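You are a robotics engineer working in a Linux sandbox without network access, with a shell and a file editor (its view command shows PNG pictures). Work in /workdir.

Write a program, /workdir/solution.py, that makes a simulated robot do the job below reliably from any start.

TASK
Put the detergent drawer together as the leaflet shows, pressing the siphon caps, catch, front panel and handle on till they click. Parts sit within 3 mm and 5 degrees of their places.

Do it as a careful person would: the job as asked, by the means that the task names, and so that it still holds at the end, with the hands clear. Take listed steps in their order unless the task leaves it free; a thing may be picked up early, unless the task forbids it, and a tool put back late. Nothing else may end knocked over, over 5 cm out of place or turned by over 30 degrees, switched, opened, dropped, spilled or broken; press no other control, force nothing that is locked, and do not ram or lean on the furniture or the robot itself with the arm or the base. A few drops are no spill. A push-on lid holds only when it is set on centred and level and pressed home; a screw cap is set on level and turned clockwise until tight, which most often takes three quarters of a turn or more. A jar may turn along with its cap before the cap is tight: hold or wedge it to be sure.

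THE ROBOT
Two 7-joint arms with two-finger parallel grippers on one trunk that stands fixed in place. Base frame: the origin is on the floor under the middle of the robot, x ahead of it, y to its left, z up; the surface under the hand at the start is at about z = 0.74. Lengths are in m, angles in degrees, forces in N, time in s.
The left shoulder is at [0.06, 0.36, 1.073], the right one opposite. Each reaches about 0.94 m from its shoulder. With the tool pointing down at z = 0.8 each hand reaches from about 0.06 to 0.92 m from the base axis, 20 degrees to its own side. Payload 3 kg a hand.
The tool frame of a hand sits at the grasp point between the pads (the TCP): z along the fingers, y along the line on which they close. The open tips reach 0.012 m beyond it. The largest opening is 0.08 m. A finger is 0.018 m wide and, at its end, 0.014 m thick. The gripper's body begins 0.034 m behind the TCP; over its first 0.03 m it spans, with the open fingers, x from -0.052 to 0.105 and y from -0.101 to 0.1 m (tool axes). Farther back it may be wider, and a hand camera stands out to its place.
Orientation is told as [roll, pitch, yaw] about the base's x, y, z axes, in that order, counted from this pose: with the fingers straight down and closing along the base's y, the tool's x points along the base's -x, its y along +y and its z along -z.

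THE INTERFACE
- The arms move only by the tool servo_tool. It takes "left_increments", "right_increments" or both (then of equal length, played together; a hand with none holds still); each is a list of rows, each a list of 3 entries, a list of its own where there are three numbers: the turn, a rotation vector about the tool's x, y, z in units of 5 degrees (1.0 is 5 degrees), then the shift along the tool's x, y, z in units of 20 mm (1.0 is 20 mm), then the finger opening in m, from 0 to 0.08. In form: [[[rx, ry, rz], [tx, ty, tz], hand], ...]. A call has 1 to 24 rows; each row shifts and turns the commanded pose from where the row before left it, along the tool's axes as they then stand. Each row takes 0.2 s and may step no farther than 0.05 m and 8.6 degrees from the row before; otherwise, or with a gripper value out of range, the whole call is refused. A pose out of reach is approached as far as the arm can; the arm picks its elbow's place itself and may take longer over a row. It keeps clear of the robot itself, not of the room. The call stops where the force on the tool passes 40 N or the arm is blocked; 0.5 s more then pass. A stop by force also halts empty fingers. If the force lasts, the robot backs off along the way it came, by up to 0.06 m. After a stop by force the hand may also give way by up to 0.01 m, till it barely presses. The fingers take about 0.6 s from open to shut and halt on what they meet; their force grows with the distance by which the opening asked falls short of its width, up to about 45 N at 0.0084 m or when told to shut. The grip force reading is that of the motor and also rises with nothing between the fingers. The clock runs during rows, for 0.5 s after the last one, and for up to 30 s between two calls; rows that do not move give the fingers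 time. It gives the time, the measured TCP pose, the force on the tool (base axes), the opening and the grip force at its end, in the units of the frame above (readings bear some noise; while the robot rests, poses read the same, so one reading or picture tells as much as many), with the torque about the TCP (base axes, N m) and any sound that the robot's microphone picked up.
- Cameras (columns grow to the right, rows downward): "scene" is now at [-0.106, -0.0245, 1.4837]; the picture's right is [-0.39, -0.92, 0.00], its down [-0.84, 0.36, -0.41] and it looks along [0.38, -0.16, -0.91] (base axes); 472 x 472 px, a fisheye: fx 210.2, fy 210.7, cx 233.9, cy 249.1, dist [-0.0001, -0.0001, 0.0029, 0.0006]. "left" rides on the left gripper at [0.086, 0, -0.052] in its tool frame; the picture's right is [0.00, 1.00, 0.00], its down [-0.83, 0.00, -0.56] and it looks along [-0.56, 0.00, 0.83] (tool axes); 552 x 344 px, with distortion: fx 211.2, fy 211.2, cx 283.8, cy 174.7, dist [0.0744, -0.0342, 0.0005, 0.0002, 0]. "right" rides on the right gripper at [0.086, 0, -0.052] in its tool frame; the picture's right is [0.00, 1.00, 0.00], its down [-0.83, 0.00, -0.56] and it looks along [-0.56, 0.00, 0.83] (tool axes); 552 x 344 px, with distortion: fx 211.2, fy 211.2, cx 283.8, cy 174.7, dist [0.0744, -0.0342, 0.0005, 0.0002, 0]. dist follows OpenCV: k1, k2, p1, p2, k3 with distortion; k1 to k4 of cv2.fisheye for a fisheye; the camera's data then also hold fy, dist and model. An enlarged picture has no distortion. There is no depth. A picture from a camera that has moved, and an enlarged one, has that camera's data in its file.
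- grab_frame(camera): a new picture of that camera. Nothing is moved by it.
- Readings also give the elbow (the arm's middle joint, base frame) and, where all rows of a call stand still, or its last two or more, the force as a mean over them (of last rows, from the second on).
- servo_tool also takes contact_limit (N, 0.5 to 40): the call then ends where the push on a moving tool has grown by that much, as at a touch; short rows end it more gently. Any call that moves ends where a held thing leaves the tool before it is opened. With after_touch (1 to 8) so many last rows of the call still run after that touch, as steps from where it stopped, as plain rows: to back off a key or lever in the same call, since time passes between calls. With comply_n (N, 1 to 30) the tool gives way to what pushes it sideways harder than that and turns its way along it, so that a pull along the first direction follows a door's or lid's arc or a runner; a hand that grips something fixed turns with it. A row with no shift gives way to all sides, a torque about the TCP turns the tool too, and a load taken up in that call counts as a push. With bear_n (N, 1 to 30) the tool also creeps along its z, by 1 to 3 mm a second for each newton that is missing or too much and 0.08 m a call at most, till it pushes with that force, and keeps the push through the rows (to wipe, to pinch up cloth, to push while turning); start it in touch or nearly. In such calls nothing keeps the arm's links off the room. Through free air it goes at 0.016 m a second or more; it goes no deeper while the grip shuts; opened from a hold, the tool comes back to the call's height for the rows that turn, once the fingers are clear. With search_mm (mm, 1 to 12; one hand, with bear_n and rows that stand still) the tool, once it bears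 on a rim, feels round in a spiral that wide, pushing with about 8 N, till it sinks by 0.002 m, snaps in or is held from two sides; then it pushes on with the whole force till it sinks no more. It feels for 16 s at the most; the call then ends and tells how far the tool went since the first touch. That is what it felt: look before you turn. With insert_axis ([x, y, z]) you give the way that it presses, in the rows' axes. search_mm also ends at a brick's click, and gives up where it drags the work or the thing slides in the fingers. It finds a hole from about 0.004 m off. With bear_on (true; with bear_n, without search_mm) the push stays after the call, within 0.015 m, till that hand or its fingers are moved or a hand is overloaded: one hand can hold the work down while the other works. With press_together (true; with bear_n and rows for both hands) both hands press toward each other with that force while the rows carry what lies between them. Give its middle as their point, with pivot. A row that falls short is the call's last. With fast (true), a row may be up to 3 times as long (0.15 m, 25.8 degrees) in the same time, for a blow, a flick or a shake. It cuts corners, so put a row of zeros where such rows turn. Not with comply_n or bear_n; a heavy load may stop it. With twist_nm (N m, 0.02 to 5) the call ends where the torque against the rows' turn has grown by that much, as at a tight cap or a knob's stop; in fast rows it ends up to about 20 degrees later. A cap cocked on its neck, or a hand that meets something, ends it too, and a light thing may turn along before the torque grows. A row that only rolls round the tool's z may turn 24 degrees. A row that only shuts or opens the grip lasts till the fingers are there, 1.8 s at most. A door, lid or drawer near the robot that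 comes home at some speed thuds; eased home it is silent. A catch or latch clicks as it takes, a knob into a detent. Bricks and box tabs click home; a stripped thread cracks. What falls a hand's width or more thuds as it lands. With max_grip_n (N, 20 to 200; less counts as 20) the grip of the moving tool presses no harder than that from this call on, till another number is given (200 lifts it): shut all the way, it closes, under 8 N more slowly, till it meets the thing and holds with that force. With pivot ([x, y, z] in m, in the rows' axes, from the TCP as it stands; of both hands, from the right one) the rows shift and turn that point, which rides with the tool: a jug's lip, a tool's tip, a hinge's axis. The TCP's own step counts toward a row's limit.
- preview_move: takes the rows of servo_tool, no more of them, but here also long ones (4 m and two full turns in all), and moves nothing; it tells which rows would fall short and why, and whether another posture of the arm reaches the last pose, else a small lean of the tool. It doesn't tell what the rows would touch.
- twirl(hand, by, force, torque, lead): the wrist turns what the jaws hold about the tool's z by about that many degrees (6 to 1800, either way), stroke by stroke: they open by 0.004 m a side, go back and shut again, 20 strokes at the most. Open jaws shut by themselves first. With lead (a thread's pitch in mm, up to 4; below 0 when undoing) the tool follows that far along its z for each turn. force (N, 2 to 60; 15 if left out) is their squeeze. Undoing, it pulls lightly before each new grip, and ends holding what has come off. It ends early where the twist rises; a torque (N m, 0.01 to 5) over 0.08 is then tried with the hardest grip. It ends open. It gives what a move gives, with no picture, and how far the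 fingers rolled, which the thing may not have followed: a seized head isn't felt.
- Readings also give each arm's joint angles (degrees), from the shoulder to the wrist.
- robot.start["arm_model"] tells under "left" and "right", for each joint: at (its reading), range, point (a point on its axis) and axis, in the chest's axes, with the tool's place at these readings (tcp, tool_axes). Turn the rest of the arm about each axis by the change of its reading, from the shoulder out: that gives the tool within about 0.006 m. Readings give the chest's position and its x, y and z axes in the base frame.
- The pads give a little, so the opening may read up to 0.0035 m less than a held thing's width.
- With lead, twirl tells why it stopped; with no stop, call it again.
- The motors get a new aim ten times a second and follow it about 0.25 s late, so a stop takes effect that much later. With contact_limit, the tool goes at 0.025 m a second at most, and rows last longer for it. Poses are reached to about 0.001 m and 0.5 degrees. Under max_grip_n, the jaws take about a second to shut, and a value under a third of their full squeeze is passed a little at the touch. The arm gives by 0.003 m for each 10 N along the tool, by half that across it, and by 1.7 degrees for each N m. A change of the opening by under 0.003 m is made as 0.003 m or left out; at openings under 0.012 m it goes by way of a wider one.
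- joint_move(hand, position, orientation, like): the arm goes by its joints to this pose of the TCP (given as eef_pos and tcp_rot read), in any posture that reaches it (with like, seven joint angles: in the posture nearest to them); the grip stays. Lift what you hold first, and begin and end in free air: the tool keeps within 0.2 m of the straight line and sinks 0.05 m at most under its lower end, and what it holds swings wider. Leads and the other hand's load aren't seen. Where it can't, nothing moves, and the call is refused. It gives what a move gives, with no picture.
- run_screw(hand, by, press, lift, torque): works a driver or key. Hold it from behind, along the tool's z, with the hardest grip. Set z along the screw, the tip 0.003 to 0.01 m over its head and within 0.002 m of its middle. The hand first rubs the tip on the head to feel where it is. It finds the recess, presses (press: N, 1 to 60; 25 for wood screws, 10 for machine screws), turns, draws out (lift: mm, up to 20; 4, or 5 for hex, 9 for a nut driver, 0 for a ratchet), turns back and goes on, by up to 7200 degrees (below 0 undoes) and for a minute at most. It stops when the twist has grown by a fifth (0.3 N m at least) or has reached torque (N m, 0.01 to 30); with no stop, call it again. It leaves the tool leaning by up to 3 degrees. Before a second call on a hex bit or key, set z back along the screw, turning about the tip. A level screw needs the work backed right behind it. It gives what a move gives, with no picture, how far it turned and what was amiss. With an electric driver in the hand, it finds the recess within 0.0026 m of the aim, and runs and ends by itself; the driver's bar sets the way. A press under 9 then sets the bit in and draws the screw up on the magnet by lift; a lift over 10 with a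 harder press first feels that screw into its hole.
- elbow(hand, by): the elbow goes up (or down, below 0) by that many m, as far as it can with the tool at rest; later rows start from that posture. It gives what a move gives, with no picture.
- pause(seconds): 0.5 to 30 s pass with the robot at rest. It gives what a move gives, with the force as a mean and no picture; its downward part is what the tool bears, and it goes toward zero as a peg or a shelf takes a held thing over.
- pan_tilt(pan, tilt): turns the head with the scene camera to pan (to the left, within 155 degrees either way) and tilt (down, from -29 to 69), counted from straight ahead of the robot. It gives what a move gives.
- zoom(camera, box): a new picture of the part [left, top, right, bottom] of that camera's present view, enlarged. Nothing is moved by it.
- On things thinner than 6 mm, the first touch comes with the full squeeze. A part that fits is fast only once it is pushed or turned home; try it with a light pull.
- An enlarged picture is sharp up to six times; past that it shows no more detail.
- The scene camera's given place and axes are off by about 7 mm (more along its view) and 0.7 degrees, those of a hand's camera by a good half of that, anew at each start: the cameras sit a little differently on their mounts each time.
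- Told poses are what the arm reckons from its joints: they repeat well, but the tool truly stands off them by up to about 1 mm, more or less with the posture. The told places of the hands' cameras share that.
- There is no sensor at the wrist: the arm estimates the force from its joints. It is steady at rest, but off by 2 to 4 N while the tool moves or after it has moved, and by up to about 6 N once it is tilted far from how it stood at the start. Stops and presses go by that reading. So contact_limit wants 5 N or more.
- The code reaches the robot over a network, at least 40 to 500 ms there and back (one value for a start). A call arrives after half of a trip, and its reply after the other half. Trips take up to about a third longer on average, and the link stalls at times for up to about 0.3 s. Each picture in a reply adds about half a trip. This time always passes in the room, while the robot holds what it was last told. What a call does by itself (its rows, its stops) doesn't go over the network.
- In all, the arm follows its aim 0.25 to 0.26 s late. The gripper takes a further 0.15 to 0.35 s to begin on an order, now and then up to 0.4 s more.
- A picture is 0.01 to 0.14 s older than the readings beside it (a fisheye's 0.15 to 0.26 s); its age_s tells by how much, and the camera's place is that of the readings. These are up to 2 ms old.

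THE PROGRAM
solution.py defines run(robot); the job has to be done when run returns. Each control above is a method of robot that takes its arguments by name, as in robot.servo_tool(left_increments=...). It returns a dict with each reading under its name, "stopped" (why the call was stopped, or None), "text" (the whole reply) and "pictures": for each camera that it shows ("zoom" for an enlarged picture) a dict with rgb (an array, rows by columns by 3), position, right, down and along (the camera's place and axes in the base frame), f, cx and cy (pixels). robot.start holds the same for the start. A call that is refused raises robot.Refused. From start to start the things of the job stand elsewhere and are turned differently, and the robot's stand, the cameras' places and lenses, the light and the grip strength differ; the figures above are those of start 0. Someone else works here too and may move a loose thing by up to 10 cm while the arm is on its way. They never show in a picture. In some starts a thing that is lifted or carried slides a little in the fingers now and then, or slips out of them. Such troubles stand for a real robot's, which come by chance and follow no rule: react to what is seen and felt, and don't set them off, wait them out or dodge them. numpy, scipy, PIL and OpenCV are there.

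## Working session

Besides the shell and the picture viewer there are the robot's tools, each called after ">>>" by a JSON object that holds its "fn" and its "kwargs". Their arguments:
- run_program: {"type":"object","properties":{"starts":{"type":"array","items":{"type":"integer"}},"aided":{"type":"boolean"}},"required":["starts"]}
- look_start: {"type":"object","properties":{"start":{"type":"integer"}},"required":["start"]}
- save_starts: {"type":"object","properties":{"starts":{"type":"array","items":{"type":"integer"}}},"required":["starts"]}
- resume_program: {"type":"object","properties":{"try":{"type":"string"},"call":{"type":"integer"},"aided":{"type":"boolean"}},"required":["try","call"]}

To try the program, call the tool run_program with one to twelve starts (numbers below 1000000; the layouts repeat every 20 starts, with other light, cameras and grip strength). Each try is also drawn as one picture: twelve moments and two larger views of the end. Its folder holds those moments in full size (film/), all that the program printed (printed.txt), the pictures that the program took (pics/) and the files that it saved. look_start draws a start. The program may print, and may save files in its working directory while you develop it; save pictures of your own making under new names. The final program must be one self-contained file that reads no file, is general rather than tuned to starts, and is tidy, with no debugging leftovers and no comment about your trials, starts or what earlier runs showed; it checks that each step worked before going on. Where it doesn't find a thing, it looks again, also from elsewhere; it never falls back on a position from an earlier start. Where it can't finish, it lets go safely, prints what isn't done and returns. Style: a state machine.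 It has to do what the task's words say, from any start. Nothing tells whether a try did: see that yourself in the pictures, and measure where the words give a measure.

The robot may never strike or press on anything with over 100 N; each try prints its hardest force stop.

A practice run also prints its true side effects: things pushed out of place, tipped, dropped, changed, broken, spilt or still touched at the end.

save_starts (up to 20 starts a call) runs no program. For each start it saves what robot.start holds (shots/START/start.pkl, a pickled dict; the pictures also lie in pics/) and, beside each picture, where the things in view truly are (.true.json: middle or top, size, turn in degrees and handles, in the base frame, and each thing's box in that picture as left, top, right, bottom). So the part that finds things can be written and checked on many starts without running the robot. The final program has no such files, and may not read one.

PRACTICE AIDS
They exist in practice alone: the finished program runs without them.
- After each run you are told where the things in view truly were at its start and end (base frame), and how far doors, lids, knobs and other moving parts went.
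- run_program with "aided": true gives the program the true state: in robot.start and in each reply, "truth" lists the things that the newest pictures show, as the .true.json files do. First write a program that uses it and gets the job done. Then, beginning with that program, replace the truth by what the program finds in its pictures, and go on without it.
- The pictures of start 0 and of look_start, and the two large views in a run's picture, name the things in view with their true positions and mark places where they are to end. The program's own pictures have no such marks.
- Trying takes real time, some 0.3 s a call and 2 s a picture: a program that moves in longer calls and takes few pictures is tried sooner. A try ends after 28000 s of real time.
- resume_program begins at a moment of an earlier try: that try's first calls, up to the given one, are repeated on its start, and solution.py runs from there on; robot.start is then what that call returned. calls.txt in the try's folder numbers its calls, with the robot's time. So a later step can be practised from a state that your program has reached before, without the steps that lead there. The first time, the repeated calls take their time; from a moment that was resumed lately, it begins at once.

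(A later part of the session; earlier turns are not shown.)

```bash
cd /workdir && cat src/50_world.py; sed -n 1,250p src/60_planner.py
```

```text
# ---------------------------------------------------------------- what is where

@dataclass(eq=False)
class Step:
    """One step of the leaflet, with its part once that has been found."""
    picture: int                # steps that the leaflet shows in one picture may be taken in any order
    name: str
    seat: np.ndarray
    places: list                # things near which to search while the part is missing
    part: Body = None
    askew: bool = False         # whether the part lies on other things rather than on the table
    doubtful: bool = False      # whether the part might also lie another way round
    views: list = ()            # close views of the part since it was last touched
    pushes: int = 0             # how often the part has been pushed since it was last lifted
    done: bool = False

    @property
    def kind(self):
        return KINDS[self.name]

    def put(self, part, askew=False):
        self.part, self.askew, self.doubtful, self.views = part, askew, False, []


def on_mat(across, yaw):
    """The doubt about a thing that is known to rest on the table."""
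    return spread(across, 0.01, 0.01, yaw)


class World:
    """The things on the table, as last seen."""

    def __init__(self):
        self.shell, self.holder = Body(SHAPES["shell"], np.eye(4)), Body(SHAPES["holder"], np.eye(4))
        self.leaflet, self.table = [], None
        self.surveyed = False       # whether the table has been looked over since a part last went missing
        self.steps = [Step(*entry, [self.shell, self.holder]) for entry in LEAFLET]
        for step in self.steps:
            step.put(Body(step.kind.shape, step.kind.stand, self.holder) if step.kind.is_plate else None)

    def parts(self, carrier):
        return [step.part for step in self.steps if step.part and step.part.carrier is carrier]

    def drawer(self):
        return [self.shell] + self.parts(self.shell)

    def known(self, but=()):
        """The modelled things that are not in a hand."""
        bodies = self.drawer() + [self.holder] + self.parts(self.holder) + self.parts(None) + self.leaflet
        return [body for body in bodies if body not in but]

    def obstacles(self, but=()):
        return self.known(but) + self.table.clutter if self.table else self.leaflet

    def stray(self):
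        """A step whose part has fallen into the shell, or None."""
        return next((step for step in self.steps if step.askew and step.part.carrier is self.shell), None)

    def forget_views(self):
        for step in self.steps:
            step.views = []

    def find_fixtures(self, views):
        """Finds the leaflet, the shell and the holder, and which way they face. Returns whether it could."""
        if leaflet := find_leaflet(views):
            self.leaflet = [leaflet]
        known = list(self.leaflet)
        for name, body in (("shell", self.shell), ("holder", self.holder)):
            found = find_box(name, views, known)
            if found is None:
                return False
            group = [body] + self.parts(body)

            def merit(pose):
                body.pose = pose
                return sum(fit(Body(b.shape, b.pose), [view], spread(5, 2, 0.3, 2), known + [g for g in group if g is not b], 20)
                           for view in views for b in group)
            body.pose = max((found.pose, found.pose @ turn("z", 180)), key=merit)
            known += group
            fit(body, views, on_mat(4, 2), known)
        return True

    def settle(self, views, lenses=()):
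        """Fits the fixtures, and the lenses if given, to views of the shell. Returns how well each view suits."""
        for view in views:
            pin(view, self.shell, spread(5, 3, 0.4, 1), self.known())
        doubts = {body: on_mat(3, 1) for body in (self.shell, self.holder)}
        doubts |= {plate: spread(1, 0.5, 0.5, 0.5) for plate in self.parts(self.holder)}
        adjust(doubts, views, self.known(), lenses, (2 * MM, 1 * MM, 0.5 * MM, 0, 0))
        return [edge_score(self.shell, [view], self.known())[0] for view in views]

    def take_stock(self, views):
        """Finds the parts that rest on the table. Returns whether all parts are accounted for."""
        loose = [step for step in self.steps if step.part is None or not (step.part.carrier or step.askew)]
        loose.sort(key=lambda step: (step.kind.shape.colour == WHITE, step.part is None))
        for step in loose:
            if step.part:
                self.lose(step)
        self.table = Table(views, self.known())
        for step in loose:
            step.put(next(iter(spot(step.kind, views, self.known(), self.table)), None))
        self.table, self.surveyed = Table(views, self.known()), True
        return all(step.part for step in self.steps)

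    def sight(self, fixture, views, held=()):
        """Measures the shell or the holder anew. Returns whether it is still about where it was."""
        fixture.pose = level = on_table(*fixture.pose[:2, 3], heading(fixture.pose))
        seen = fit(fixture, views, spread(3, 0.3, 0.05, 1.5), self.known() + list(held)) > 0.25
        if not seen:
            fixture.pose = level
        return seen

    def confirm(self, views, place):
        """Whether the shell and the holder still stand where they did, as far as they are near the place."""
        near = [body for body in (self.shell, self.holder) if np.linalg.norm((body.centre() - place)[:2]) < 0.22]
        return all([self.sight(body, views) for body in near]) or self.surveyed

    def examine(self, step, view):
        """Measures a step's part in a close view before it is taken. Returns whether it was seen."""
        kind, part, others = step.kind, step.part, self.known(but=[step.part])
        if part.carrier or step.askew:
            return fit(part, [view, *step.views], spread(1.5, 0.5, 0.7, 0.7), others) > 0.23
        choices = kind.distinct(spot(kind, [view], others, self.table, part.centre()), 4) + [Body(part.shape, part.pose)]
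        choices = [body for body in choices if fit(body, [view], spread(3, 0.2, 0.1, 8), others) > 0.3]
        if not choices:
            return False
        step.views = [view] + step.views[:3]
        merits = {body: support(body, step.views, others) for body in choices}
        best, *rivals = kind.distinct(sorted(choices, key=merits.get, reverse=True), 2)
        step.doubtful = any(merits[rival] > 0.75 * merits[best] for rival in rivals)
        part.pose = kind.nearest(best.pose, part.pose)
        return True

    def lose(self, step):
        """Forgets a part that isn't where it should be."""
        step.places = [Body(step.part.shape, step.part.pose), self.shell, self.holder]
        step.put(None)
        self.surveyed = False

    def depth_in_guides(self, step, pose):
        """The step's seat as the part at this pose would take it, and how far above that it is; None if it is off its guides."""
        local = inv(self.shell.pose) @ pose
        seat = step.kind.nearest(step.seat, local)
        *aside, above = (local - seat)[:3, 3]
        upright = gap(local, seat)[1] < (20 if step.name == "cap" else 4)
        return (seat, above) if upright and np.linalg.norm(aside) < 2.5 * MM and above > -3 * MM else None

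    def find(self, step, views, place):
        """Finds a missing part near the place, however it lies. Returns whether it could."""
        kind, others, merits = step.kind, self.known(), {}
        level = kind.distinct(spot(replace(kind, rests=[*kind.rests, *kind.falls]), views, others, self.table, place), 6)

        def weigh(bodies):
            for body in bodies:
                doubt = spread(3, 0.2, 0.1, 8) if body in level else spread(3, 3, 4, 4)
                if np.linalg.norm((body.centre() - place)[:2]) < 0.2 and fit(body, views, doubt, others, 20) > 0.23:
                    sunk = max(TABLE - body.corners()[:, 2].min(), -clearance(body, others))
                    if sunk < 2.5 * MM or self.depth_in_guides(step, body.pose):
                        merits[body] = support(body, views, others) * (1.1 if body in level else 1)
        weigh(level + kind.distinct(Search(kind.shape, views, others, place).guesses(), 16))
        weigh(Body(kind.shape, raised(self.shell.pose @ step.seat, by * MM)) for by in (0, 6, 12))
        if kind.is_plate:
            weigh(Body(kind.shape, self.holder.pose @ kind.stand @ shift(by * MM)) for by in range(-36, 37, 12))
        for body in sorted(merits, key=merits.get)[-1:]:
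            about = body.pose @ shift(*kind.shape.middle)
            weigh(Body(kind.shape, about @ twist(np.r_[0, 0, 0, face]) @ shift(*-kind.shape.middle)) for face in FACES.as_rotvec())
        best = max(merits, key=merits.get, default=None)
        if best is None or merits[best] < 0.02 * len(views):
            return False
        if step.name == "cap" and best not in level:
            spins = (best.pose @ turn("z", spin) for spin in range(0, 180, 2))
            best.pose = min(spins, key=lambda pose: abs(pose[:3, 0] @ self.shell.pose[:3, 0]))
        step.put(best, best not in level)
        step.views = views
        self.table.clutter = [heap for heap in self.table.clutter if clearance(best, [heap]) > 0]
        seat, above = self.depth_in_guides(step, best.pose) or (None, np.inf)
        if above < (kind.loose if step.pushes < 2 else 3) * MM:
            step.put(Body(kind.shape, seat, self.shell))
        elif step.askew and (np.abs(apply(inv(self.shell.pose), best.centre())) < self.shell.shape.high)[:2].all():
            best.ride(self.shell)
        return True


# ---------------------------------------------------------------- planning

HOVER = 0.06        # the height over a grasp from which the hand looks and comes down
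CRUISE = 0.11       # the height over the table that hands and loads keep while they travel
PLAIN = 16          # a plain hold leans by no more than this from the part's own upright
CLOSING = {"x": turn("z", 90), "y": np.eye(4), "z": turn("x", 90), "yz": turn("x", -47)}

# What the planner allows itself: the arm's strain, the hand's clearance, and how much wider than a part the fingers open.
Limits = collections.namedtuple("Limits", "strain margin slack")
EASY, TIGHT = Limits(4, 2.5 * MM, 12 * MM), Limits(16, 0.0, 7 * MM)
# The stops that a part may make on its way to its seat: in the other hand, or on the table.
HANDED, UPRIGHT, LYING = "handed", "upright", "lying"
WAYS = [(), (UPRIGHT,), (LYING, UPRIGHT), (HANDED,), (HANDED, UPRIGHT), (UPRIGHT, UPRIGHT)]
PLATE_WAYS = [(), (HANDED,), (LYING, HANDED)]


@dataclass(eq=False)
class Move:
    """One arm takes a body and lets go of it somewhere else."""
    arm: Arm
    body: Body
    hold: np.ndarray            # the tool in the body's frame
    ease: np.ndarray            # how the tool stands off that till the fingers turn the body
    width: float                # of the body between the pads
    opening: float              # of the fingers while they come and go
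    cost: float
    goal: np.ndarray = None     # the body's pose on release; None if it goes to its seat
    rest: np.ndarray = None     # the pose in which it then comes to rest; for a seat, in the shell's frame
    early: float = 0.0          # how far above the seat the fingers let go
    then: "Move" = None         # the other hand's move, if that takes the body over at the goal

    def tool(self, back=0.0):
        """The tool's pose for taking the body, or so far back from it."""
        tool = self.body.pose @ self.hold
        return tool @ shift(z=-back) if isinstance(self.body.carrier, Arm) else backed(tool, back) @ self.ease

    def righted(self, share):
        """The body's pose and the tool's when the fingers have raised the body so far toward them, about its lowest corner."""
        corners, aligned = self.body.corners(), self.body.pose @ self.hold
        foot, pads = shift(*corners[corners[:, 2].argmin()]), apply(aligned, (0, 0, PAD))
        swing = foot @ twist(np.r_[0, 0, 0, aligned[:3, :3] @ untwist(self.ease)[3:] * share]) @ inv(foot)
        return swing @ self.body.pose, shift(*(apply(swing, pads) - pads)) @ aligned @ self.ease


def backed(tool, by):
    """The tool drawn back as steeply as its pads can slide along what is between them."""
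    return shift(*unit((0, 0, 1) - tool[:3, 1] * tool[2, 1]) * by) @ tool


def strains(arm, poses):
    """The arm's strain at each pose; equal poses are solved once."""
    _, first, index = np.unique(np.reshape(poses, (-1, 16)).round(4) + 0.0, axis=0, return_index=True, return_inverse=True)
    return arm.solve(np.array(poses)[first])[1][index.ravel()]


def strains_with_hover(arm, tools):
    return strains(arm, list(tools) + [backed(tool, HOVER) for tool in tools]).reshape(2, -1).max(0)


def has_room(tool, opening, others, margin=EASY.margin, sink=MM):
    """Whether the hand fits there. Only the fingertips may touch the table."""
    hand = hand_body(tool, opening)
    heights = hand.corners()[:, 2] - TABLE
    return heights.min() > -sink and heights[16:].min() > margin and clearance(hand, others, 3 * MM) > margin


@functools.cache
def pad_poses(kind, count):
    """Every way for the pads to meet the part at its first so many grips, each with its width and the grip's number."""
    ways = {}
    for number, (point, axis, width) in enumerate(kind.grips[:count]):
        for spin, lean, flip in itertools.product(kind.turns, np.arange(-180, 180, 7.5), (0, 180)):
            pads = turn("z", spin) @ shift(*np.array(point) * MM) @ CLOSING[axis] @ DOWN @ turn("y", lean) @ turn("z", flip)
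            ways.setdefault((pads.round(5) + 0.0).tobytes(), (pads, width * MM, number))
    return list(ways.values())


def is_plain(pads):
    return pads[2, 2] < -np.cos(np.radians(PLAIN))


def can_take(body, tool, opening, others, margin):
    """Whether the hand has room round the body. The fingertips may touch what it lies on."""
    grazing = abs(hand_body(tool, opening, False).corners()[:, 2].min() - body.corners()[:, 2].min()) < 0.6 * MM
    return has_room(raised(tool, grazing * (margin + 1.5 * MM)), opening, others, margin)


def easings(kind, slope, width):
    """By how much the fingers may come in more upright than the faces that they are to hold."""
    if not kind.is_plate:
        return [0] + [np.clip(slope, -18, 18)] * int(12 < abs(slope) < 62)
    return [0] + [slope - np.sign(slope) * left for left in (35, 20, 5) if width < 0.01 and 8 < abs(slope) - left < 60]


def lifts(kind, pads, tool, width, floor):
    """How far above the grip's middle the hand may stop, with its fingertips over the floor. They touch that for a thin part."""
    below = floor - hand_body(tool, width + EASY.slack, False).corners()[:, 2].min()
    if pads[2, 3] > floor + 7.2 * MM:
        return [by for by in max(0.0, below + 2 * MM) + np.array([0, 3 * MM]) if by < 8 * MM]
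    return [max(0.0, below - 0.5 * MM)] if below < 13.5 * MM and (lean_of(tool) < 9 or not kind.is_plate) else []


def holds(kind, pose, plain):
    """The ways to take a part that stands or lies at the pose: (hold, ease, width, room needed between the fingers, cost)."""
    floor = apply(pose, kind.shape.corners)[:, 2].min()
    steepest = 0.12 if floor < TABLE + MM and not kind.is_plate else 0.96
    for local, width, number in pad_poses(kind, 1 if plain else None):
        pads = pose @ local
        if abs(pads[2, 1]) > steepest or pads[2, 2] > -0.28 or (plain and not is_plain(local)):
            continue
        slope = np.degrees(np.arcsin(pads[2, 1]))
        level = pads[:3, :3].T @ unit(np.cross((0, 0, 1), pads[:3, 1]))
        for eased in easings(kind, slope, width):
            ease = shift(z=PAD) @ twist(np.r_[0, 0, 0, level * np.radians(eased)]) @ shift(z=-PAD)
            tool = pads @ shift(z=-PAD) @ ease
            if lean_of(tool) < 54 and tool[2, 2] < 0 and abs(slope - eased) < 45:
                span = width + kind.is_plate * 2 * (TIP - PAD) * abs(np.tan(np.radians(eased)))
                for by in {by for base in (TABLE, max(TABLE, floor)) for by in lifts(kind, pads, tool, span, base)}:
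                    cost = (lean_of(tool) / 25) ** 2 + 80 * by + (eased / 15) ** 2
                    cost += (number > 1 and kind is not SHELL) * (1 + (local[0, 3] / 0.06) ** 2)
                    yield inv(pose) @ raised(tool, by) @ inv(ease), ease, width, span, cost


class Planner:
    """Chooses arms, holds, resting places, paths and points of view."""

    def __init__(self, rig, world):
        self.rig, self.world, self.limits = rig, world, EASY
        self.misses = []            # tool poses at which the fingers have shut in vain

    def picks(self, kind, body, others, plain=False, most_strain=None):
        """The moves by which an arm can take the body, the easiest first."""
        ways = [Move(None, body, hold, ease, width, min(OPEN, span + self.limits.slack), cost)
                for hold, ease, width, span, cost in holds(kind, body.pose, plain)]
        tools = [body.pose @ way.hold @ way.ease for way in ways]

        @functools.cache
        def room(i):
            shut = ways[i].righted(1)[1] if kind.is_plate else tools[i]
            return (can_take(body, tools[i], ways[i].opening, others + [body], self.limits.margin)
                    and can_take(body, shut, ways[i].width, others, 0.0))
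        moves = []
        for arm in self.rig.arms:
            if tools and arm.distance_to(body.centre()) < 1.0:
                across = (min(0.0, arm.side * body.centre()[1]) / 0.2) ** 2
                moves += [replace(way, arm=arm, cost=way.cost + across + strain + self.mistrust(tools[i]))
                          for i, (way, strain) in enumerate(zip(ways, strains_with_hover(arm, tools)))
                          if strain < (most_strain or self.limits.strain) and room(i)]
        return sorted(moves, key=lambda move: move.cost)

    def mistrust(self, tool):
        return 3 * sum(np.dot(gap(tool, miss), (1 / 0.012, 1 / 25)) < 1 for miss in self.misses)

    def seat_holds(self, step):
        """The plain holds with which an arm could let go of the step's part at its seat."""
        kind, world = step.kind, self.world
        seated = Body(kind.shape, raised(world.shell.pose @ step.seat, kind.loose / 2 * MM))
        if clearance(seated, world.obstacles(but=world.drawer() + [step.part]), 8 * MM) < 7 * MM:
            return []
        return self.picks(kind, seated, world.obstacles(but=[step.part]), True, 1.5)

    def pushing(self, step):
        """A move whose arm and hold suit a push on the step's seated part, or None."""
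        above = Body(step.part.shape, raised(step.part.pose, step.kind.loose * MM))
        return next(iter(self.picks(step.kind, above, self.world.obstacles(but=[step.part]), True, 6)), None)

    def reseating(self, step, move):
        """The move, amended for the way the part really sits in the hand; None if it can't be seated so."""
        others, hold = self.world.obstacles(), inv(step.part.local)
        for early in np.linspace(move.early, step.kind.loose * MM, 4):
            tool = raised(self.world.shell.pose @ move.rest @ hold, early)
            if has_room(tool, move.opening, others, MM) and strains_with_hover(move.arm, [tool])[0] < 6:
                return replace(move, early=early)
        return None

    def seating(self, step, picks):
        """The best way to go on from one of these picks to the seat, or None."""
        kind, shell, others = step.kind, self.world.shell, self.world.obstacles(but=[step.part])
        seats = [step.seat @ turn("z", spin) for spin in kind.turns]
        for early in np.array([0, 0.5, 1]) * kind.loose * MM:
            options = []
            for arm in self.rig.arms:
                ways = list(itertools.product([pick for pick in picks if pick.arm is arm][:240 // len(seats)], seats))
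                tools = np.array([raised(shell.pose @ seat @ pick.hold, early) for pick, seat in ways])
                if ways:
                    across = (min(0.0, arm.side * (shell.pose @ step.seat)[1, 3]) / 0.2) ** 2
                    options += [(pick.cost + across + strain + (lean_of(tool) / 11) ** 2 + abs(yaw) / 400, tool, pick, seat)
                                for (pick, seat), tool, strain, yaw
                                in zip(ways, tools, strains_with_hover(arm, tools), arm.lean_and_yaw(tools)[1])
                                if strain < (1.5 if lean_of(tool) < PLAIN else 3) and tool[2, 2] < -0.5]
            for cost, tool, pick, seat in sorted(options, key=lambda option: option[0])[:60]:
                if has_room(tool, pick.opening, others):
                    return replace(pick, cost=cost, rest=seat, early=early)
        return None

    def free_spots(self, shape, others):
        """The places on the table with the most room for the shape, and how much room each has to spare."""
        spots = np.array([(x, y, TABLE + 4 * MM) for x in np.arange(0.34, 0.8, 0.03) for y in np.arange(-0.57, 0.6, 0.03)])
        spare = np.min([body.distance(spots) for body in others] + [self.world.table.inland(spots) - 0.02], 0) - shape.radius
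        roomy = spare > min(0.015, spare.max() - 0.01)
        return spots[roomy], spare[roomy]

    def landings(self, kind, picks, attitudes):
        """The best few ways to set a part down from these picks: (cost, pick, its attitude in the hand and at rest).
        It may be let go a little askew, so that the hand leans less; a plate falls flat from any slant."""
        ways = []
        for pick, attitude, level in itertools.product(picks, attitudes, range(3)):
            tool, slant = attitude @ pick.hold, level * (30 if kind.is_plate and lean_of(attitude) > 45 else 5)
            if tool[2, 2] < -np.cos(np.radians(55 + slant)):
                held = twist(np.r_[0, 0, 0, unit(np.cross(tool[:3, 2], (0, 0, -1))) * np.radians(slant)]) @ attitude
                ways.append((pick.cost + level ** 2 + (lean_of(held @ pick.hold) / 25) ** 2, pick, held, attitude))
        roomy = (way for way in sorted(ways, key=lambda way: way[0])
                 if has_room(resting(kind.shape, way[2], 0, 0, 0) @ way[1].hold, way[1].opening, []))
        return list(itertools.islice(roomy, 5))

    def set_downs(self, step, body, picks, attitudes):
        """Ways to go on from these picks and set the part down in one of the attitudes, handy for its seat, the best first."""
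        shape, seat, others = body.shape, (self.world.shell.pose @ step.seat)[:3, 3], self.world.obstacles(but=[step.part])
        finisher = min(self.rig.arms, key=lambda arm: arm.distance_to(seat))
        spots, spare = self.free_spots(shape, others)
        options = []
        for arm in self.rig.arms:
            awkward = sum(((a.distance_to(spots) - 0.56) / 0.14) ** 2 for a in (arm, finisher)) - 20 * np.minimum(spare, 0.08)
            awkward += 1.5 * (np.linalg.norm(spots - body.centre(), axis=1) + np.linalg.norm(spots - seat, axis=1))
            tries = [(cost + awkward[i], pick, resting(shape, held, *spots[i, :2], yaw), resting(shape, attitude, *spots[i, :2], yaw))
                     for cost, pick, held, attitude in self.landings(step.kind, [p for p in picks if p.arm is arm], attitudes)
                     for i in np.argsort(awkward)[:30:3] for yaw in range(0, 360, 30)]
            if tries:
                strain = strains(arm, [goal @ pick.hold for _, pick, goal, _ in tries])
                options += [replace(pick, cost=cost + s, goal=goal, rest=rest)
                            for (cost, pick, goal, rest), s in zip(tries, strain) if s < 2.5]
        offered = []
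        for move in sorted(options, key=lambda move: move.cost):
            fresh = all(np.dot(gap(move.rest, rest), (1 / 0.08, 1 / 70)) > 1 for rest in offered)
            if fresh and has_room(move.goal @ move.hold, move.opening, others):
                offered.append(move.rest)
                yield move

    def meeting(self, pick, take):
        """The body's pose in the air at which both arms hold it with the least strain, and that strain."""
        mine, theirs = pick.hold[:3, 2], take.hold[:3, 2]
        frame, leftward, up = shift(*(pick.hold + take.hold)[:3, 3] / 2), unit(theirs - mine) * pick.arm.side, -unit(mine + theirs)
        frame[:3, :3] = np.c_[np.cross(leftward, up), leftward, up]
        poses = np.array([shift(x, 0, TABLE + 0.24) @ turn("z", yaw) @ turn("y", roll) @ turn("x", tip) @ inv(frame) for x, yaw, roll, tip
                          in itertools.product((0.5, 0.58, 0.66), (0, -25, 25), (0, -15, -30, 15), (0, -12, 12))])
        strain = strains(pick.arm, poses @ pick.hold) + strains(take.arm, poses @ take.hold)
        strain += strains(take.arm, poses @ take.hold @ shift(z=-2 * HOVER))
        return poses[strain.argmin()], strain.min()
```

```bash
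cd /workdir && sed -n 251,480p src/60_planner.py
```

```text
    def hand_overs(self, kind, picks, plain):
        """Ways to go on from these picks and hold the part out to the other hand, the best first."""
        takes = [(pads @ shift(z=-PAD), width, (lean_of(pads) / 18) ** 2 + (number > 0))
                 for pads, width, number in pad_poses(kind, 1 if plain else None) if is_plain(pads) or (not plain and pads[2, 2] < -0.6)]
        pairs = [(pick.cost + cost + 6 * along ** 2, pick, hold, width) for pick in picks[:120] for hold, width, cost in takes
                 if -0.75 < (along := pick.hold[:3, 2] @ hold[:3, 2]) < 0.6]
        for cost, pick, hold, width in sorted(pairs, key=lambda pair: pair[0])[:20000]:
            giver, opening = [hand_body(pick.hold, pick.opening)], min(OPEN, width + EASY.slack)
            stages = (hand_body(hold, opening), hand_body(hold @ shift(z=-HOVER), OPEN))
            if all(clearance(hand, giver, 0.014) > 0.012 for hand in stages) and clearance(stages[0], [Body(kind.shape, np.eye(4))]) > 2 * MM:
                take = Move(self.rig.other(pick.arm), pick.body, hold, np.eye(4), width, opening, cost)
                goal, strain = self.meeting(pick, take)
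                yield replace(pick, goal=goal, rest=goal, then=take) if strain < self.limits.strain else None

    def onward(self, step, body, picks, stops):
        """The first move of a way from one of these picks to the seat, with these stops; None if there is none."""
        kind = step.kind
        if not stops:
            return self.seating(step, picks)
        if stops[0] == HANDED:
            moves = filter(None, itertools.islice(self.hand_overs(kind, picks, not (stops[1:] or kind.is_plate)), 60))
            moves = (replace(move, then=self.onward(step, body, [move.then], stops[1:])) for move in moves)
            return next((move for move in moves if move.then), None)
        moves = itertools.islice(self.set_downs(step, body, picks, kind.standing() if stops[0] == UPRIGHT else kind.lying()), 6)
        return next((move for move in moves if self.next_move(step, Body(body.shape, move.rest), [stops[1:]])), None)

    def next_move(self, step, body, ways):
        """The first move of the first of these ways that leads to the step's seat, or None."""
        others = self.world.obstacles(but=[step.part])
        picks = functools.cache(lambda plain: self.picks(step.kind, body, others, plain))
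        for stops in ways:
            plain = not stops and (not step.kind.is_plate or bool(picks(True)) or body.carrier is self.world.holder)
            if picks(plain) and (move := self.onward(step, body, picks(plain), stops)):
                return move
        return None

    def advance(self, step):
        """The next move of the step's own part, or None if there is no way as things stand."""
        if any(other.picture < step.picture and not other.done for other in self.world.steps):
            return next(self.removals(step), None) or self.drag(step)
        ways = PLATE_WAYS if step.kind.is_plate else WAYS
        if step.part.carrier is self.world.holder and self.limits is EASY:
            ways = ways[:1]
        return (self.next_move(step, step.part, ways) or self.drag(step)) if self.seat_holds(step) else None

    def open_spot(self, arm):
        """The pose in which the arm's load would touch the table at a free place, with the hand upright."""
        load, others = arm.load, self.world.obstacles()
        spots, spare = self.free_spots(load.shape, others)
        awkward = np.abs(arm.distance_to(spots) - 0.55) + 0.3 * np.linalg.norm(spots - load.centre(), axis=1) - 2 * np.minimum(spare, 0.09)
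        goals = [resting(load.shape, DOWN @ load.local, *spot[:2], yaw) for spot in spots[np.argsort(awkward)[:12]] for yaw in range(0, 360, 45)]
        tools = [raised(goal, 0.01) @ inv(load.local) for goal in goals]
        faults = [strain + gap(tool, arm.pose)[1] / 180 + 100 * (not has_room(tool, OPEN, others, sink=0.03))
                  for tool, strain in zip(tools, strains_with_hover(arm, tools))]
        return goals[np.argmin(faults)]

    def opens_way(self, step, poses):
        """Whether the step could go on if some bodies stood at other poses."""
        before = {body: body.local for body in poses}
        for body, pose in poses.items():
            body.pose = pose
        move = self.advance(step)
        for body, local in before.items():
            body.local = local
        return move is not None

    def removals(self, step):
        """Moves that take the step's part from where it is: to any free place, best to one where it stands."""
        picks = self.picks(step.kind, step.part, self.world.obstacles(but=[step.part]))
        for attitudes in (step.kind.standing(), step.kind.lying()):
            yield from itertools.islice(self.set_downs(step, step.part, picks, attitudes), 4)

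    def neighbours(self, step):
        """Groups of loose parts that might be in the step's way."""
        world, places = self.world, [step.part.centre(), (self.world.shell.pose @ step.seat)[:3, 3]]
        near = [other for other in world.steps if other is not step and other.part and other.part not in world.drawer()
                and np.linalg.norm(other.part.centre() - places, axis=1).min() < 0.25]
        plates = [other for other in near if other.part.carrier is world.holder]
        return [[other] for other in near] + [plates[:count] for count in range(2, len(plates) + 1)]

    def undoable(self):
        """Groups of seated parts that can be taken out again, the last one first."""
        seated = [step for step in reversed(self.world.steps) if step.done and not step.kind.bite]
        return [[step] for step in seated[1:-1]] + [seated[:count + 1] for count in range(len(seated))]

    def clear_away(self, step, groups):
        """A move that takes a part of one of these groups out of the step's way, or None."""
        for group in groups:
            gone = {other.part: raised(other.part.pose, -1) for other in group}
            if self.opens_way(step, gone):
                for other in group[:1] if group[0].done else group:
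                    if other.picture == step.picture and not other.done and (move := self.advance(other)):
                        return move
                    for move in self.removals(other):
                        if self.opens_way(step, gone | {other.part: move.rest}):
                            return move
        return None

    def touches(self, part):
        """The moves that set shut fingertips on top of the part, the easiest first."""
        points, normals, _ = part.shape.surface(80, np.random.default_rng(0))
        points = apply(part.pose, points[normals @ part.pose[2, :3] > 0.5])
        tools = [raised(tool_pose(point, yaw), TIP) for point in points for yaw in range(0, 360, 20)]
        moves = [Move(arm, part, inv(part.pose) @ tool, np.eye(4), 0.0, 0.0, strain + 30 * np.linalg.norm(tool[:2, 3] - part.centre()[:2]))
                 for arm in self.rig.arms for tool, strain in zip(tools, strains_with_hover(arm, tools)) if strain < self.limits.strain]
        return sorted(moves, key=lambda move: move.cost)

    def drag(self, step):
        """A move that draws a loose part away from other things under the fingertips, or None.
        The shell would go along with anything but a cap that rolls."""
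        part, others = step.part, self.world.obstacles(but=[step.part])
        floor, lengths, lift, bearings = 2.5 * MM, (0.06, 0.12, 0.2), 0.0, range(0, 360, 8)
        if part.carrier and step.name == "cap":
            floor, lengths, lift = 6.5 * MM, (0.015, 0.03, 0.05), 0.03
            bearings = [bearing for bearing in bearings if abs(turn("z", bearing)[:, 0] @ part.pose[:, 2]) < 0.6]
        if part.corners()[:, 2].min() > TABLE + floor or (self.limits is EASY and not step.kind.is_plate):
            return None

        def room(pose, by, limit):
            return clearance(Body(part.shape, raised(pose, by)), others, limit)
        now, ways = room(part.pose, lift, 0.09), []
        for length, bearing in itertools.product(lengths, bearings):
            path = [shift(*apply(turn("z", bearing), (way, 0, 0))) @ part.pose for way in np.arange(length, MM, -lengths[0] / 3)]
            gain = room(path[0], lift, 0.09) - now
            if gain > lengths[0] / 4 and self.world.table.inland(apply(path[0], part.shape.corners)).min() > 0.03:
                if all(room(pose, 4 * MM, MM) > 0 for pose in path):
                    ways.append((0.2 * length - gain, path))
        touches = [move for move in (self.touches(part) if ways else []) if has_room(move.tool(), 0.0, others, MM)]
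        for _, path in sorted(ways, key=lambda way: way[0])[:20]:
            for move in touches[:100]:
                tools = [pose @ move.hold for pose in path]
                if all(has_room(tool, 0.0, others, MM) for tool in tools) and strains(move.arm, tools).max() < self.limits.strain:
                    return replace(move, goal=path[0], rest=path[0])
        return None

    def plan(self, step):
        """The next move for the step, or None. The arms go toward their limits only where nothing else will do."""
        for self.limits in (EASY, TIGHT):
            if move := self.advance(step) or self.clear_away(step, self.neighbours(step)) or self.slide(step):
                return move
        return self.clear_away(step, self.undoable()) if step.askew else None

    def reach_excess(self, shell_poses):
        """For each pose of the shell: how far the worst remaining seat lies beyond an arm's easy reach."""
        excess = []
        for step in self.world.steps:
            if not step.done:
                arms = self.rig.arms
                if step.part and step.part.carrier is self.world.holder:
                    arms = [min(arms, key=lambda arm: arm.distance_to(step.part.centre()))]
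                seats = (shell_poses @ step.seat)[:, :3, 3]
                excess.append(np.min([np.abs(arm.distance_to(seats) - 0.56) - 0.16 for arm in arms], 0))
        return np.maximum(np.max(excess, 0), 0)

    def slide(self, step):
        """A move that slides the shell to where the step can be done, or None."""
        world, shell, start = self.world, self.world.shell, self.world.shell.pose
        others = world.obstacles(but=world.drawer())
        picks = [pick for pick in self.picks(SHELL, shell, world.obstacles(but=[shell])) if lean_of(pick.hold) < 24]
        shifts = np.arange(-0.22, 0.23, 0.02)
        steps = np.array(list(itertools.product(shifts, shifts, range(-90, 91, 15))))
        goals = np.array([shift(x, y) @ start @ turn("z", yaw) for x, y, yaw in steps])
        costs = 6 * self.reach_excess(goals) + np.hypot(steps[:, 0], steps[:, 1]) + np.abs(steps[:, 2]) / 500
        tried = [np.zeros(3)]
        for i in np.argsort(costs)[:3000]:
            x, y, yaw = steps[i]
            path = (Body(shell.shape, shift(x * s, y * s) @ start @ turn("z", yaw * s)) for s in (1, 0.75, 0.5, 0.25))
            if np.linalg.norm((steps[i] - tried) / (0.035, 0.035, 20), axis=1).min() < 1 or len(tried) > 30:
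                continue
            if all(world.table.inland(b.corners()).min() > 0.02 and clearance(b, others, 0.012) > 0.01 for b in path):
                tried.append(steps[i])
                pick = next((p for p in picks if strains(p.arm, [goals[i] @ p.hold])[0] < 3
                             and has_room(goals[i] @ p.hold, p.opening, others)), None)
                if pick and self.opens_way(step, {shell: goals[i]}):
                    return replace(pick, goal=goals[i], rest=goals[i])
        return None

    def bulk(self, arm, tool):
        """The hand and its load at a pose."""
        return [hand_body(tool, arm.opening)] + ([Body(arm.load.shape, tool @ arm.load.local)] if arm.load else [])

    def headroom(self, arm, tool):
        """How far the hand and its load are above the height at which they can travel."""
        top = max([TABLE + CRUISE] + [part.corners()[:, 2].max() + 0.02 for part in self.world.parts(None)])
        return min(body.corners()[:, 2].min() for body in self.bulk(arm, tool)) - top

    def passes_leaflet(self, arm, tool, margin):
        return all(clearance(body, self.world.leaflet, 2 * margin) > margin for body in self.bulk(arm, tool))

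    def route(self, arm, goal):
        """Poses that lead up, over everything on the table and down to the goal."""
        start = arm.aim
        if np.linalg.norm((goal - start)[:2, 3]) < 0.02 and gap(start, goal)[1] < 10:
            return arm.between(start, goal)
        inward = shift(-0.09, 0, 0.02)
        for drawn_in in (False, True):
            ends = [raised(pose, max(0.0, -self.headroom(arm, pose))) for pose in (start, goal)]
            sag = max(0.0, -min(self.headroom(arm, pose) for pose in arm.between(*ends)))
            up, over = (raised(pose, sag) for pose in ends)
            stations = [start, up] + [inward @ up, inward @ over] * drawn_in + [over, goal]
            path = [pose for a, b in itertools.pairwise(stations) for pose in arm.between(a, b) + [b] * (b is up or b is over)]
            if strains(arm, path).max() < 8 and all(self.passes_leaflet(arm, pose, 0.01) for pose in path[:-1]):
                break
        return path

    def crowds(self, arm, path):
        """Whether the path comes near the other arm."""
        return arm.apart(arm.solve(path)[0]).min() < 0.04

    def vantage(self, arm, target, distances, elevations, fault, alone=False):
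        """The best tool pose for a look at the target, given what is faulty about each eye point; None if none."""
        tools = [arm.aim]
        for bearing, distance, elevation in itertools.product(range(0, 360, 20), distances, elevations):
            eye = target + apply(turn("z", bearing) @ turn("y", -elevation), (distance, 0, 0))
            tool = tool_pose((0, 0, 0), bearing + 180, np.clip(elevation - 54, -12, 25))
            tools.append(shift(*(eye - apply(tool, CAMERA_IN_TOOL))) @ tool)
        joints, strain = arm.solve(tools)
        usable = (strain < 1.5) & (alone | (arm.apart(joints) > 0.05))
        sight = unit(apply(inv(arm.aim), target) - CAMERA_IN_TOOL)
        usable[0] &= abs(sight[1]) < 0.15 and -0.9 < sight[0] < 0
        costs = {}
        for i in np.flatnonzero(usable):
            if self.headroom(arm, tools[i]) > 0 and self.passes_leaflet(arm, tools[i], 0.03):
                distance, angle = gap(tools[i], arm.aim)
                costs[i] = fault(apply(tools[i], CAMERA_IN_TOOL)) + strain[i] + 0.5 * distance + angle / 600 + 0.15 * (i > 0)
        for i in sorted(costs, key=costs.get)[:6]:
            if i == 0 or alone or not self.crowds(arm, self.route(arm, tools[i])):
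                return tools[i]
        return None
```

```bash
cd /workdir && cat src/70_job.py
```

```text
# ---------------------------------------------------------------- the job

# Points of view for a survey, for the left hand (mirrored for the right): position, yaw and pitch.
STATIONS = [((0.62, 0.22, 1.08), 0, 25), ((0.70, 0.28, 1.08), -70, 15),
            ((0.58, 0.42, 1.02), 20, 25), ((0.44, 0.2, 1.04), 0, 15),
            ((0.74, 0.4, 1.0), -20, 10), ((0.5, 0.3, 1.14), -45, 20)]
# Sideways offsets (mm) that are tried in turn when a part meets a rim instead of going in.
RETRIES = [(0, 0), (0, 0), (0.9, 0.5), (-0.9, -0.5), (0.9, -0.5), (-0.9, 0.5), (1.8, 0), (-1.8, 0), (0, 1.2), (0, -1.2)]
MOST_VISITS, MOST_SURVEYS = 30, 6       # for each step of the leaflet


class Job:
    """The state machine. Each state is a method that returns the next one."""

    def __init__(self, robot):
        self.rig, self.world = Rig(robot), World()
        self.planner, self.visits = Planner(self.rig, self.world), collections.Counter()
        self.move, self.calibrated, self.jams, self.clicks = None, False, 0, 0

    def run(self, state):
        while state:
            self.visits[state, self.step] += 1
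            if self.visits[state, self.step] > (MOST_SURVEYS if state == self.survey else MOST_VISITS):
                state = self.give_up
            try:
                state = state()
            except Slipped:
                state = self.dropped
            except self.rig.robot.Refused as refusal:
                print("Refused:", refusal)
                state = None if state == self.give_up else self.survey

    @property
    def step(self):
        return next((step for step in self.world.steps if not step.done), None)

    @property
    def moved(self):
        """The step whose part the present move takes; None if it takes the shell."""
        return next((step for step in self.world.steps if step.part is self.move.body), None)

    @property
    def missing(self):
        """A step whose part is missing and can still be searched for, or None."""
        return next((step for step in self.world.steps if step.part is None and step.places), None)

    @property
    def needs_click(self):
        return self.step.kind.bite > 0 and self.rig.clicks == self.clicks

    # ---- shared actions

    def rise(self, arm):
        """Goes straight up till the hand is well clear of everything."""
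        arm.glide(raised(arm.aim, max(0.0, 0.06 - self.planner.headroom(arm, arm.aim))))

    def travel(self, arm, goal):
        """Goes to the goal through free air, after sending the other arm away if it is in the way.
        Returns why it was stopped, or None."""
        other = self.rig.other(arm)
        if arm.drift() > 40:
            self.rise(arm)
            arm.unfold(arm.aim)
        if goal is not arm.parking and self.planner.crowds(arm, self.planner.route(arm, goal)):
            self.travel(other, other.parking)
        stopped = arm.play(self.planner.route(arm, goal))
        if stopped == "fell short" and self.planner.headroom(arm, arm.pose) > -0.01:
            arm.unfold(arm.parking)
            stopped = arm.play(self.planner.route(arm, goal))
        if not stopped and arm.drift() > 20:
            self.rig.call("elbow", hand=arm.name, by=0.3)
        return stopped

    def close_on(self, move):
        """Goes in and shuts the fingers. Returns whether they hold something of the right width."""
        arm = move.arm
        arm.opening = move.opening
        arm.home_in(move.tool(0.045))
        if arm.lower(move.tool(), 8, 5 * MM) > 2.5 * MM:
            return False
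        if self.moved and self.moved.kind.is_plate and gap(move.ease, np.eye(4))[1] > 1:
            arm.grip(move.width + 11 * MM)
            arm.play([move.righted(share)[1] for share in np.linspace(0.1, 1, 10)], contact_limit=15)
            move.body.pose, move.ease = move.righted(1)[0], np.eye(4)
        arm.grip(0)
        return max(SHUT, move.width - 7 * MM) < arm.width < move.width + 4 * MM

    def release(self):
        """Opens the fingers and draws them clear."""
        arm = self.move.arm
        arm.load = None
        arm.grip(self.move.opening)
        arm.glide(backed(arm.aim, HOVER), 0.015)

    def lay_down(self, goal, rest):
        """Lowers the held part from above its goal till it touches, and lets go. It then comes to rest."""
        arm, part = self.move.arm, self.move.body
        arm.lower(raised(goal, -1.5 * MM) @ inv(part.local), 6)
        part.carrier, part.local = None, rest
        self.moved.put(part)
        self.release()

    def look_round(self, target, arms, distances, elevations, views=()):
        """Adds a view of the target by each of the arms in turn, each from a side that is new to it."""
        views = list(views)
        for arm in arms:
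            sides = [unit((view.told[:3, 3] - target)[:2]) for view in views if view.lens is arm.lens]

            def fault(eye):
                alike = (unit((eye - target)[:2]) @ side for side in sides)
                return 6 * np.linalg.norm(eye - target) + 2 * max(alike, default=0)
            arm.opening = OPEN
            post = self.planner.vantage(arm, target, distances, elevations, fault, alone=True)
            if post is not None and not self.travel(arm, post):
                views.append(arm.look())
        return views

    def observe(self, arm, target, part):
        """An enlarged view of the part from across the holding hand's own view, by the other hand; or none."""
        other, own = self.rig.other(arm), unit((apply(arm.pose, CAMERA_IN_TOOL) - target)[:2])
        points = apply(part.pose, part.shape.points[::max(1, len(part.shape.points) // 40)])
        screens = [arm.hand()] + self.world.leaflet

        def fault(eye):
            hidden = np.any([screen.hides(points, eye) for screen in screens], 0).mean()
            return 3 * (unit((eye - target)[:2]) @ own) ** 2 + 4 * hidden + 3 * np.linalg.norm(eye - target)
        other.opening = OPEN
        post = self.planner.vantage(other, target, (0.3, 0.38, 0.46, 0.56), (18, 26, 36), fault)
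        if post is None or (post is not other.aim and self.travel(other, post)):
            return []
        return [other.look(np.vstack([part.corners(), target + box(*[(-0.05, 0.05)] * 2, (-0.07, 0))]))]

    def measure_in_hand(self, views):
        """Fits the held part to the views, allowing for more and more slip. Returns whether it was seen."""
        arm, part = self.move.arm, self.move.body
        start, found = part.pose, [(0.2, part.pose)]
        for slip, swing, cant in ((1.5, 2, 0), (5, 12, 0), (10, 30, 0), (3, 5, -16), (3, 5, 16)):
            part.pose = arm.pose @ turn("x", cant) @ inv(arm.pose) @ start
            score = fit(part, views, slide_in(arm.pose, part, slip, swing, 0.7 + abs(cant) / 4), self.world.known())
            found.append((score - 0.01 * slip - 0.003 * abs(cant), part.pose))
        score, part.pose = max(found, key=lambda entry: entry[0])
        return score > 0.2

    def press_down(self, arm, limits):
        """Presses harder and harder till a click is heard."""
        for limit in limits:
            if self.needs_click:
                arm.lower(raised(arm.aim, -0.018), limit, 1.5 * MM)

    def withdraw(self):
        for arm in self.rig.arms:
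            arm.opening = OPEN
            self.travel(arm, arm.parking)

    # ---- states: finding things

    def survey(self):
        """Looks over the table from above, from more and more places till everything is found."""
        views = []
        for position, yaw, pitch in STATIONS:
            for arm in self.rig.arms:
                arm.opening = arm.opening if arm.load else OPEN
                self.travel(arm, tool_pose(np.multiply(position, (1, arm.side, 1)), yaw * arm.side, pitch))
            for arm in self.rig.arms:
                views.append(arm.look())
                views[-1].hidden_by += [Body(a.load.shape, a.load.pose) for a in self.rig.arms if a.load]
                if len(views) <= 2 and not self.calibrated:
                    views[-1].learn_cast()
            if len(views) % 4 == 0 and self.world.find_fixtures(views):
                self.world.settle(views, [] if self.calibrated else [arm.lens for arm in self.rig.arms])
                if not self.calibrated:
                    self.world.take_stock(views)
                    if not self.calibrate(views):
                        return self.survey
                if self.world.take_stock(views) or len(views) == 2 * len(STATIONS):
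                    return self.carry if any(arm.load for arm in self.rig.arms) else self.plan
        return self.survey

    def calibrate(self, views):
        """Adds close views of the shell from different sides and fits the lenses. Returns whether all agree."""
        left, right = self.rig.arms
        close = self.look_round(self.world.shell.centre(), (left, left, right, right), (0.24, 0.3, 0.38), (40, 60))
        self.calibrated = min(self.world.settle(views + close, [left.lens, right.lens])) > 0.22
        if not self.calibrated:
            left.lens.error, right.lens.error = np.zeros((2, 7))
        return self.calibrated

    def dropped(self):
        """The part has left the fingers."""
        self.world.lose(self.moved)
        self.move.arm.load = None
        self.rise(self.move.arm)
        return self.search

    def search(self):
        """Looks for a missing part from close by and from all sides."""
        step = self.missing
        place = np.r_[step.places[0].centre()[:2], TABLE + 0.02]
        near = min(self.rig.arms, key=lambda arm: arm.distance_to(place))
        views = self.look_round(place, [near] * 4, (0.24, 0.3, 0.38), (50, 70))
        if not self.world.confirm(views, place):
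            return self.survey
        del step.places[0]
        return self.plan if views and self.world.find(step, views, place) else self.survey

    # ---- states: taking and carrying

    def plan(self):
        if self.step is None:
            return self.finish
        if self.missing:
            return self.search
        if self.step.part is None:
            return self.survey
        if self.step.part.carrier is self.world.shell and not self.step.askew:
            return self.push
        self.move, self.jams = self.planner.plan(self.world.stray() or self.step), 0
        if self.move is None:
            return self.survey
        self.world.steps.sort(key=lambda step: (step.picture, not step.done, step is not self.moved))
        return self.approach if self.move.width else self.drag

    def approach(self):
        """Hovers over the thing and looks whether it is where it was thought to be."""
        move, world, step = self.move, self.world, self.moved
        move.arm.opening = OPEN
        if self.travel(move.arm, move.tool(HOVER)):
            return self.survey
        before, view = move.tool(), move.arm.look()
        fixture = move.body.carrier if step else world.shell
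        if fixture and not world.sight(fixture, [view]):
            return self.survey
        if step and not world.examine(step, view):
            world.lose(step)
            return self.search
        if step and step.doubtful and len(step.views) < 3:
            step.views = self.look_round(move.body.centre(), [move.arm] * 2, (0.22, 0.3), (45, 60), step.views)
            return self.plan
        distance, angle = gap(before, move.tool())
        unmoved = distance < 0.012 and angle < 14
        roomy = can_take(move.body, move.tool(), move.opening, world.obstacles(), self.planner.limits.margin - 1.5 * MM)
        return self.grasp if unmoved and roomy else self.plan

    def grasp(self):
        tool = self.move.tool()
        if self.close_on(self.move):
            return self.lift if self.moved else self.slide
        self.planner.misses.append(tool)
        self.release()
        if self.moved and self.moved.askew:
            self.world.lose(self.moved)
        return self.plan

    def slide(self):
        """Slides the shell over the table to where the hands can work on it."""
        arm, shell = self.move.arm, self.world.shell
        hold, start = inv(shell.pose) @ arm.aim, shell.pose
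        yaw, way = heading(inv(start) @ self.move.goal), (self.move.goal - start)[:3, 3]
        count = int(max(np.linalg.norm(way) / 0.008, abs(yaw) / 3)) + 1
        arm.play([shift(*way * s) @ start @ turn("z", yaw * s) @ hold for s in np.arange(1, count + 1) / count])
        there = arm.pose @ inv(hold)
        shell.pose = on_table(*there[:2, 3], heading(there))
        self.world.forget_views()
        self.release()
        return self.plan if self.world.sight(shell, [arm.look()]) else self.survey

    def drag(self):
        """Draws a part out into the open under the shut fingertips."""
        move, arm = self.move, self.move.arm
        arm.opening = 0.0
        if not self.travel(arm, move.tool(HOVER)):
            arm.lower(move.tool(-0.015), 6, 5 * MM)
            arm.glide(move.goal @ inv(move.body.pose) @ arm.aim, 0.008, bear_n=6)
            arm.aim, move.body.pose = arm.pose, move.goal
            arm.glide(raised(arm.aim, HOVER), 0.015)
        self.world.lose(self.moved)
        return self.search

    def lift(self):
        move, arm, part = self.move, self.move.arm, self.move.body
        local = move.ease @ inv(arm.pose) @ part.pose
        part.carrier, part.local = arm, shift(y=-(local @ move.hold)[1, 3]) @ local
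        arm.load, self.clicks = part, self.rig.clicks
        self.moved.pushes, self.moved.askew, self.moved.done = 0, False, False
        self.world.forget_views()
        if arm.glide(raised(arm.aim, 0.04), 0.008):
            self.world.lose(self.moved)
            self.release()
            return self.search
        return self.carry

    def carry(self):
        """Brings the part to just above its goal."""
        move, rise = self.move, 0.0 if self.move.then else 0.035
        goal = self.world.shell.pose @ move.rest if move.goal is None else move.goal
        if move.goal is None:
            rise = max(rise, max(body.corners()[:, 2].max() for body in self.world.drawer()) + 9 * MM - goal[2, 3])
        if move.then:
            self.travel(move.then.arm, move.then.arm.parking)
        if self.travel(move.arm, raised(goal, rise) @ inv(move.body.local)):
            return self.survey
        return self.align if move.goal is None else self.hand_over if move.then else self.set_down

    def hand_over(self):
        """The other hand takes the part from the one that holds it out."""
        giver, part = self.move.arm, self.move.body
        take = replace(self.move.then, body=part)
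        own = giver.look(part.corners())
        take.arm.opening = OPEN
        if not self.measure_in_hand([own]) or take.arm.glide(take.tool(2 * HOVER)) or take.arm.glide(take.tool(HOVER)):
            return self.put_down
        self.measure_in_hand([own, take.arm.look()])
        giver.load = None
        if clearance(hand_body(take.tool(), take.opening), [giver.hand()]) < 4 * MM or not self.close_on(take):
            take.arm.grip(take.opening)
            take.arm.glide(take.tool(2 * HOVER))
            giver.load = part
            return self.put_down
        part.ride(None)
        giver.grip(self.move.opening)
        giver.glide(giver.aim @ shift(z=-HOVER), 0.015)
        self.travel(giver, giver.parking)
        self.move = take
        return self.lift

    def set_down(self):
        """Puts the part on the table, to be taken again in another way."""
        move, arm, part = self.move, self.move.arm, self.move.body
        self.measure_in_hand([arm.look(part.corners())])
        if not has_room(move.goal @ inv(part.local), move.opening, self.world.obstacles(), 0.0, 3 * MM):
            return self.put_down
        arm.home_in(raised(move.goal, 0.025) @ inv(part.local))
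        self.lay_down(move.goal, move.rest)
        return self.plan

    def put_down(self):
        """Puts down a part that sits badly in the fingers."""
        arm, step, goal = self.move.arm, self.moved, self.planner.open_spot(self.move.arm)
        self.travel(arm, raised(goal, 0.05) @ inv(step.part.local))
        self.lay_down(raised(goal, -0.02), goal)
        self.world.lose(step)
        return self.search

    # ---- states: seating

    def align(self):
        """Measures the shell and the held part together, with both hands' cameras."""
        arm, part, world = self.move.arm, self.move.body, self.world
        whole, bodies, before = arm.look(), world.known() + [part], part.local
        if not world.sight(world.shell, [whole], [part]):
            return self.survey
        seated = Body(part.shape, world.shell.pose @ self.move.rest)
        views = [arm.look(np.vstack([part.corners(), seated.corners()]))]
        for view in self.observe(arm, part.centre(), part):
            if pin(view, world.shell, spread(1.5, 1.5, 0.2, 0.3), bodies) > 0.22:
                views.append(view)
        if not self.measure_in_hand(views):
            self.jams += 1
            return self.align if self.jams % 2 else self.put_down
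        whole.play = views[0].play = 0.2
        adjust({world.shell: spread(1, 0.4, 0.05, 0.5), part: slide_in(arm.pose, part, 1, 1)}, [whole] + views, bodies)
        if not (move := self.planner.reseating(self.step, self.move)):
            return self.put_down
        self.move, (distance, angle) = move, gap(inv(before), inv(part.local))
        return self.insert if distance < 6 * MM and angle < 5 else self.carry

    def insert(self):
        """Lowers the part into its guides, and lifts it again if it meets a rim."""
        move, arm, kind, shell = self.move, self.move.arm, self.step.kind, self.world.shell
        offset = shell.pose[:3, :2] @ RETRIES[self.jams % len(RETRIES)] * MM
        goal = way = shift(*offset) @ shell.pose @ move.rest @ inv(move.body.local)
        arm.home_in(raised(goal, arm.aim[2, 3] - goal[2, 3]))
        for back, height in kind.detour:
            way = shift(*shell.pose[:3, 1] * back * MM) @ goal
            if arm.lower(raised(way, height * MM), 8) > 1.5 * MM:
                break
        depth = move.early or -2.5 * MM
        height = arm.lower(raised(way, depth), 8) + depth
        if height < max(kind.bite * MM, move.early + 2.5 * MM):
            return self.let_go if move.early else self.press
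        self.jams += 1
        arm.glide(raised(arm.aim, kind.entry * MM + 8 * MM - height), 0.008)
        return self.carry if self.jams < len(RETRIES) else self.put_down

    def press(self):
        self.press_down(self.move.arm, (20, 31))
        return self.let_go

    def let_go(self):
        part = self.move.body
        part.carrier, part.local = self.world.shell, self.move.rest
        self.release()
        return self.push if self.needs_click else self.check

    def check(self):
        """Looks whether the part sits in its place."""
        arm, step, world = self.move.arm, self.step, self.world
        arm.grip(OPEN)
        view = arm.look()
        if not world.sight(world.shell, [view]):
            return self.survey
        seen = Body(step.part.shape, step.part.pose)
        score = fit(seen, [view], spread(0.7, 0.7, 0.7, 1), world.known(but=[step.part]))
        distance, angle = gap(seen.pose, step.part.pose)
        step.done = score > 0.25 and distance < 3 * MM and angle < 4
        return self.plan

    def push(self):
        """Presses the part home with the shut fingertips, and feels whether it stands as high as it should."""
        step, kind = self.step, self.step.kind
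        if not (move := self.planner.pushing(step)):
            return self.give_up
        arm, goal = move.arm, move.tool()
        goal[:3, 3] = apply(step.part.pose, np.array(kind.crown) * MM) - goal[:3, 2] * TIP
        arm.opening = 0.0
        if self.travel(arm, raised(goal, 0.05)) or arm.home_in(raised(goal, 0.05)):
            return self.survey
        if arm.lower(raised(goal, -6 * MM), 8) > 3 * MM:
            self.press_down(arm, (20, 31, 38))
        level = abs(arm.pose[2, 3] - goal[2, 3]) < 3 * MM
        arm.glide(raised(arm.aim, HOVER), 0.015)
        step.pushes += 1
        step.done = level and (not self.needs_click or step.pushes > 1)
        if not step.done:
            self.world.lose(step)
        return self.plan

    # ---- states: the end

    def finish(self):
        self.withdraw()
        print("The drawer is put together.")

    def give_up(self):
        """Puts down what a hand holds, withdraws and tells what is not done."""
        print("Not done:", ", ".join(step.name for step in self.world.steps if not step.done))
        if self.move and self.move.arm.load:
            with contextlib.suppress(Slipped):
                self.put_down()
            self.move.arm.load = None
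        self.withdraw()


def run(robot):
    job = Job(robot)
    job.run(job.survey)
```

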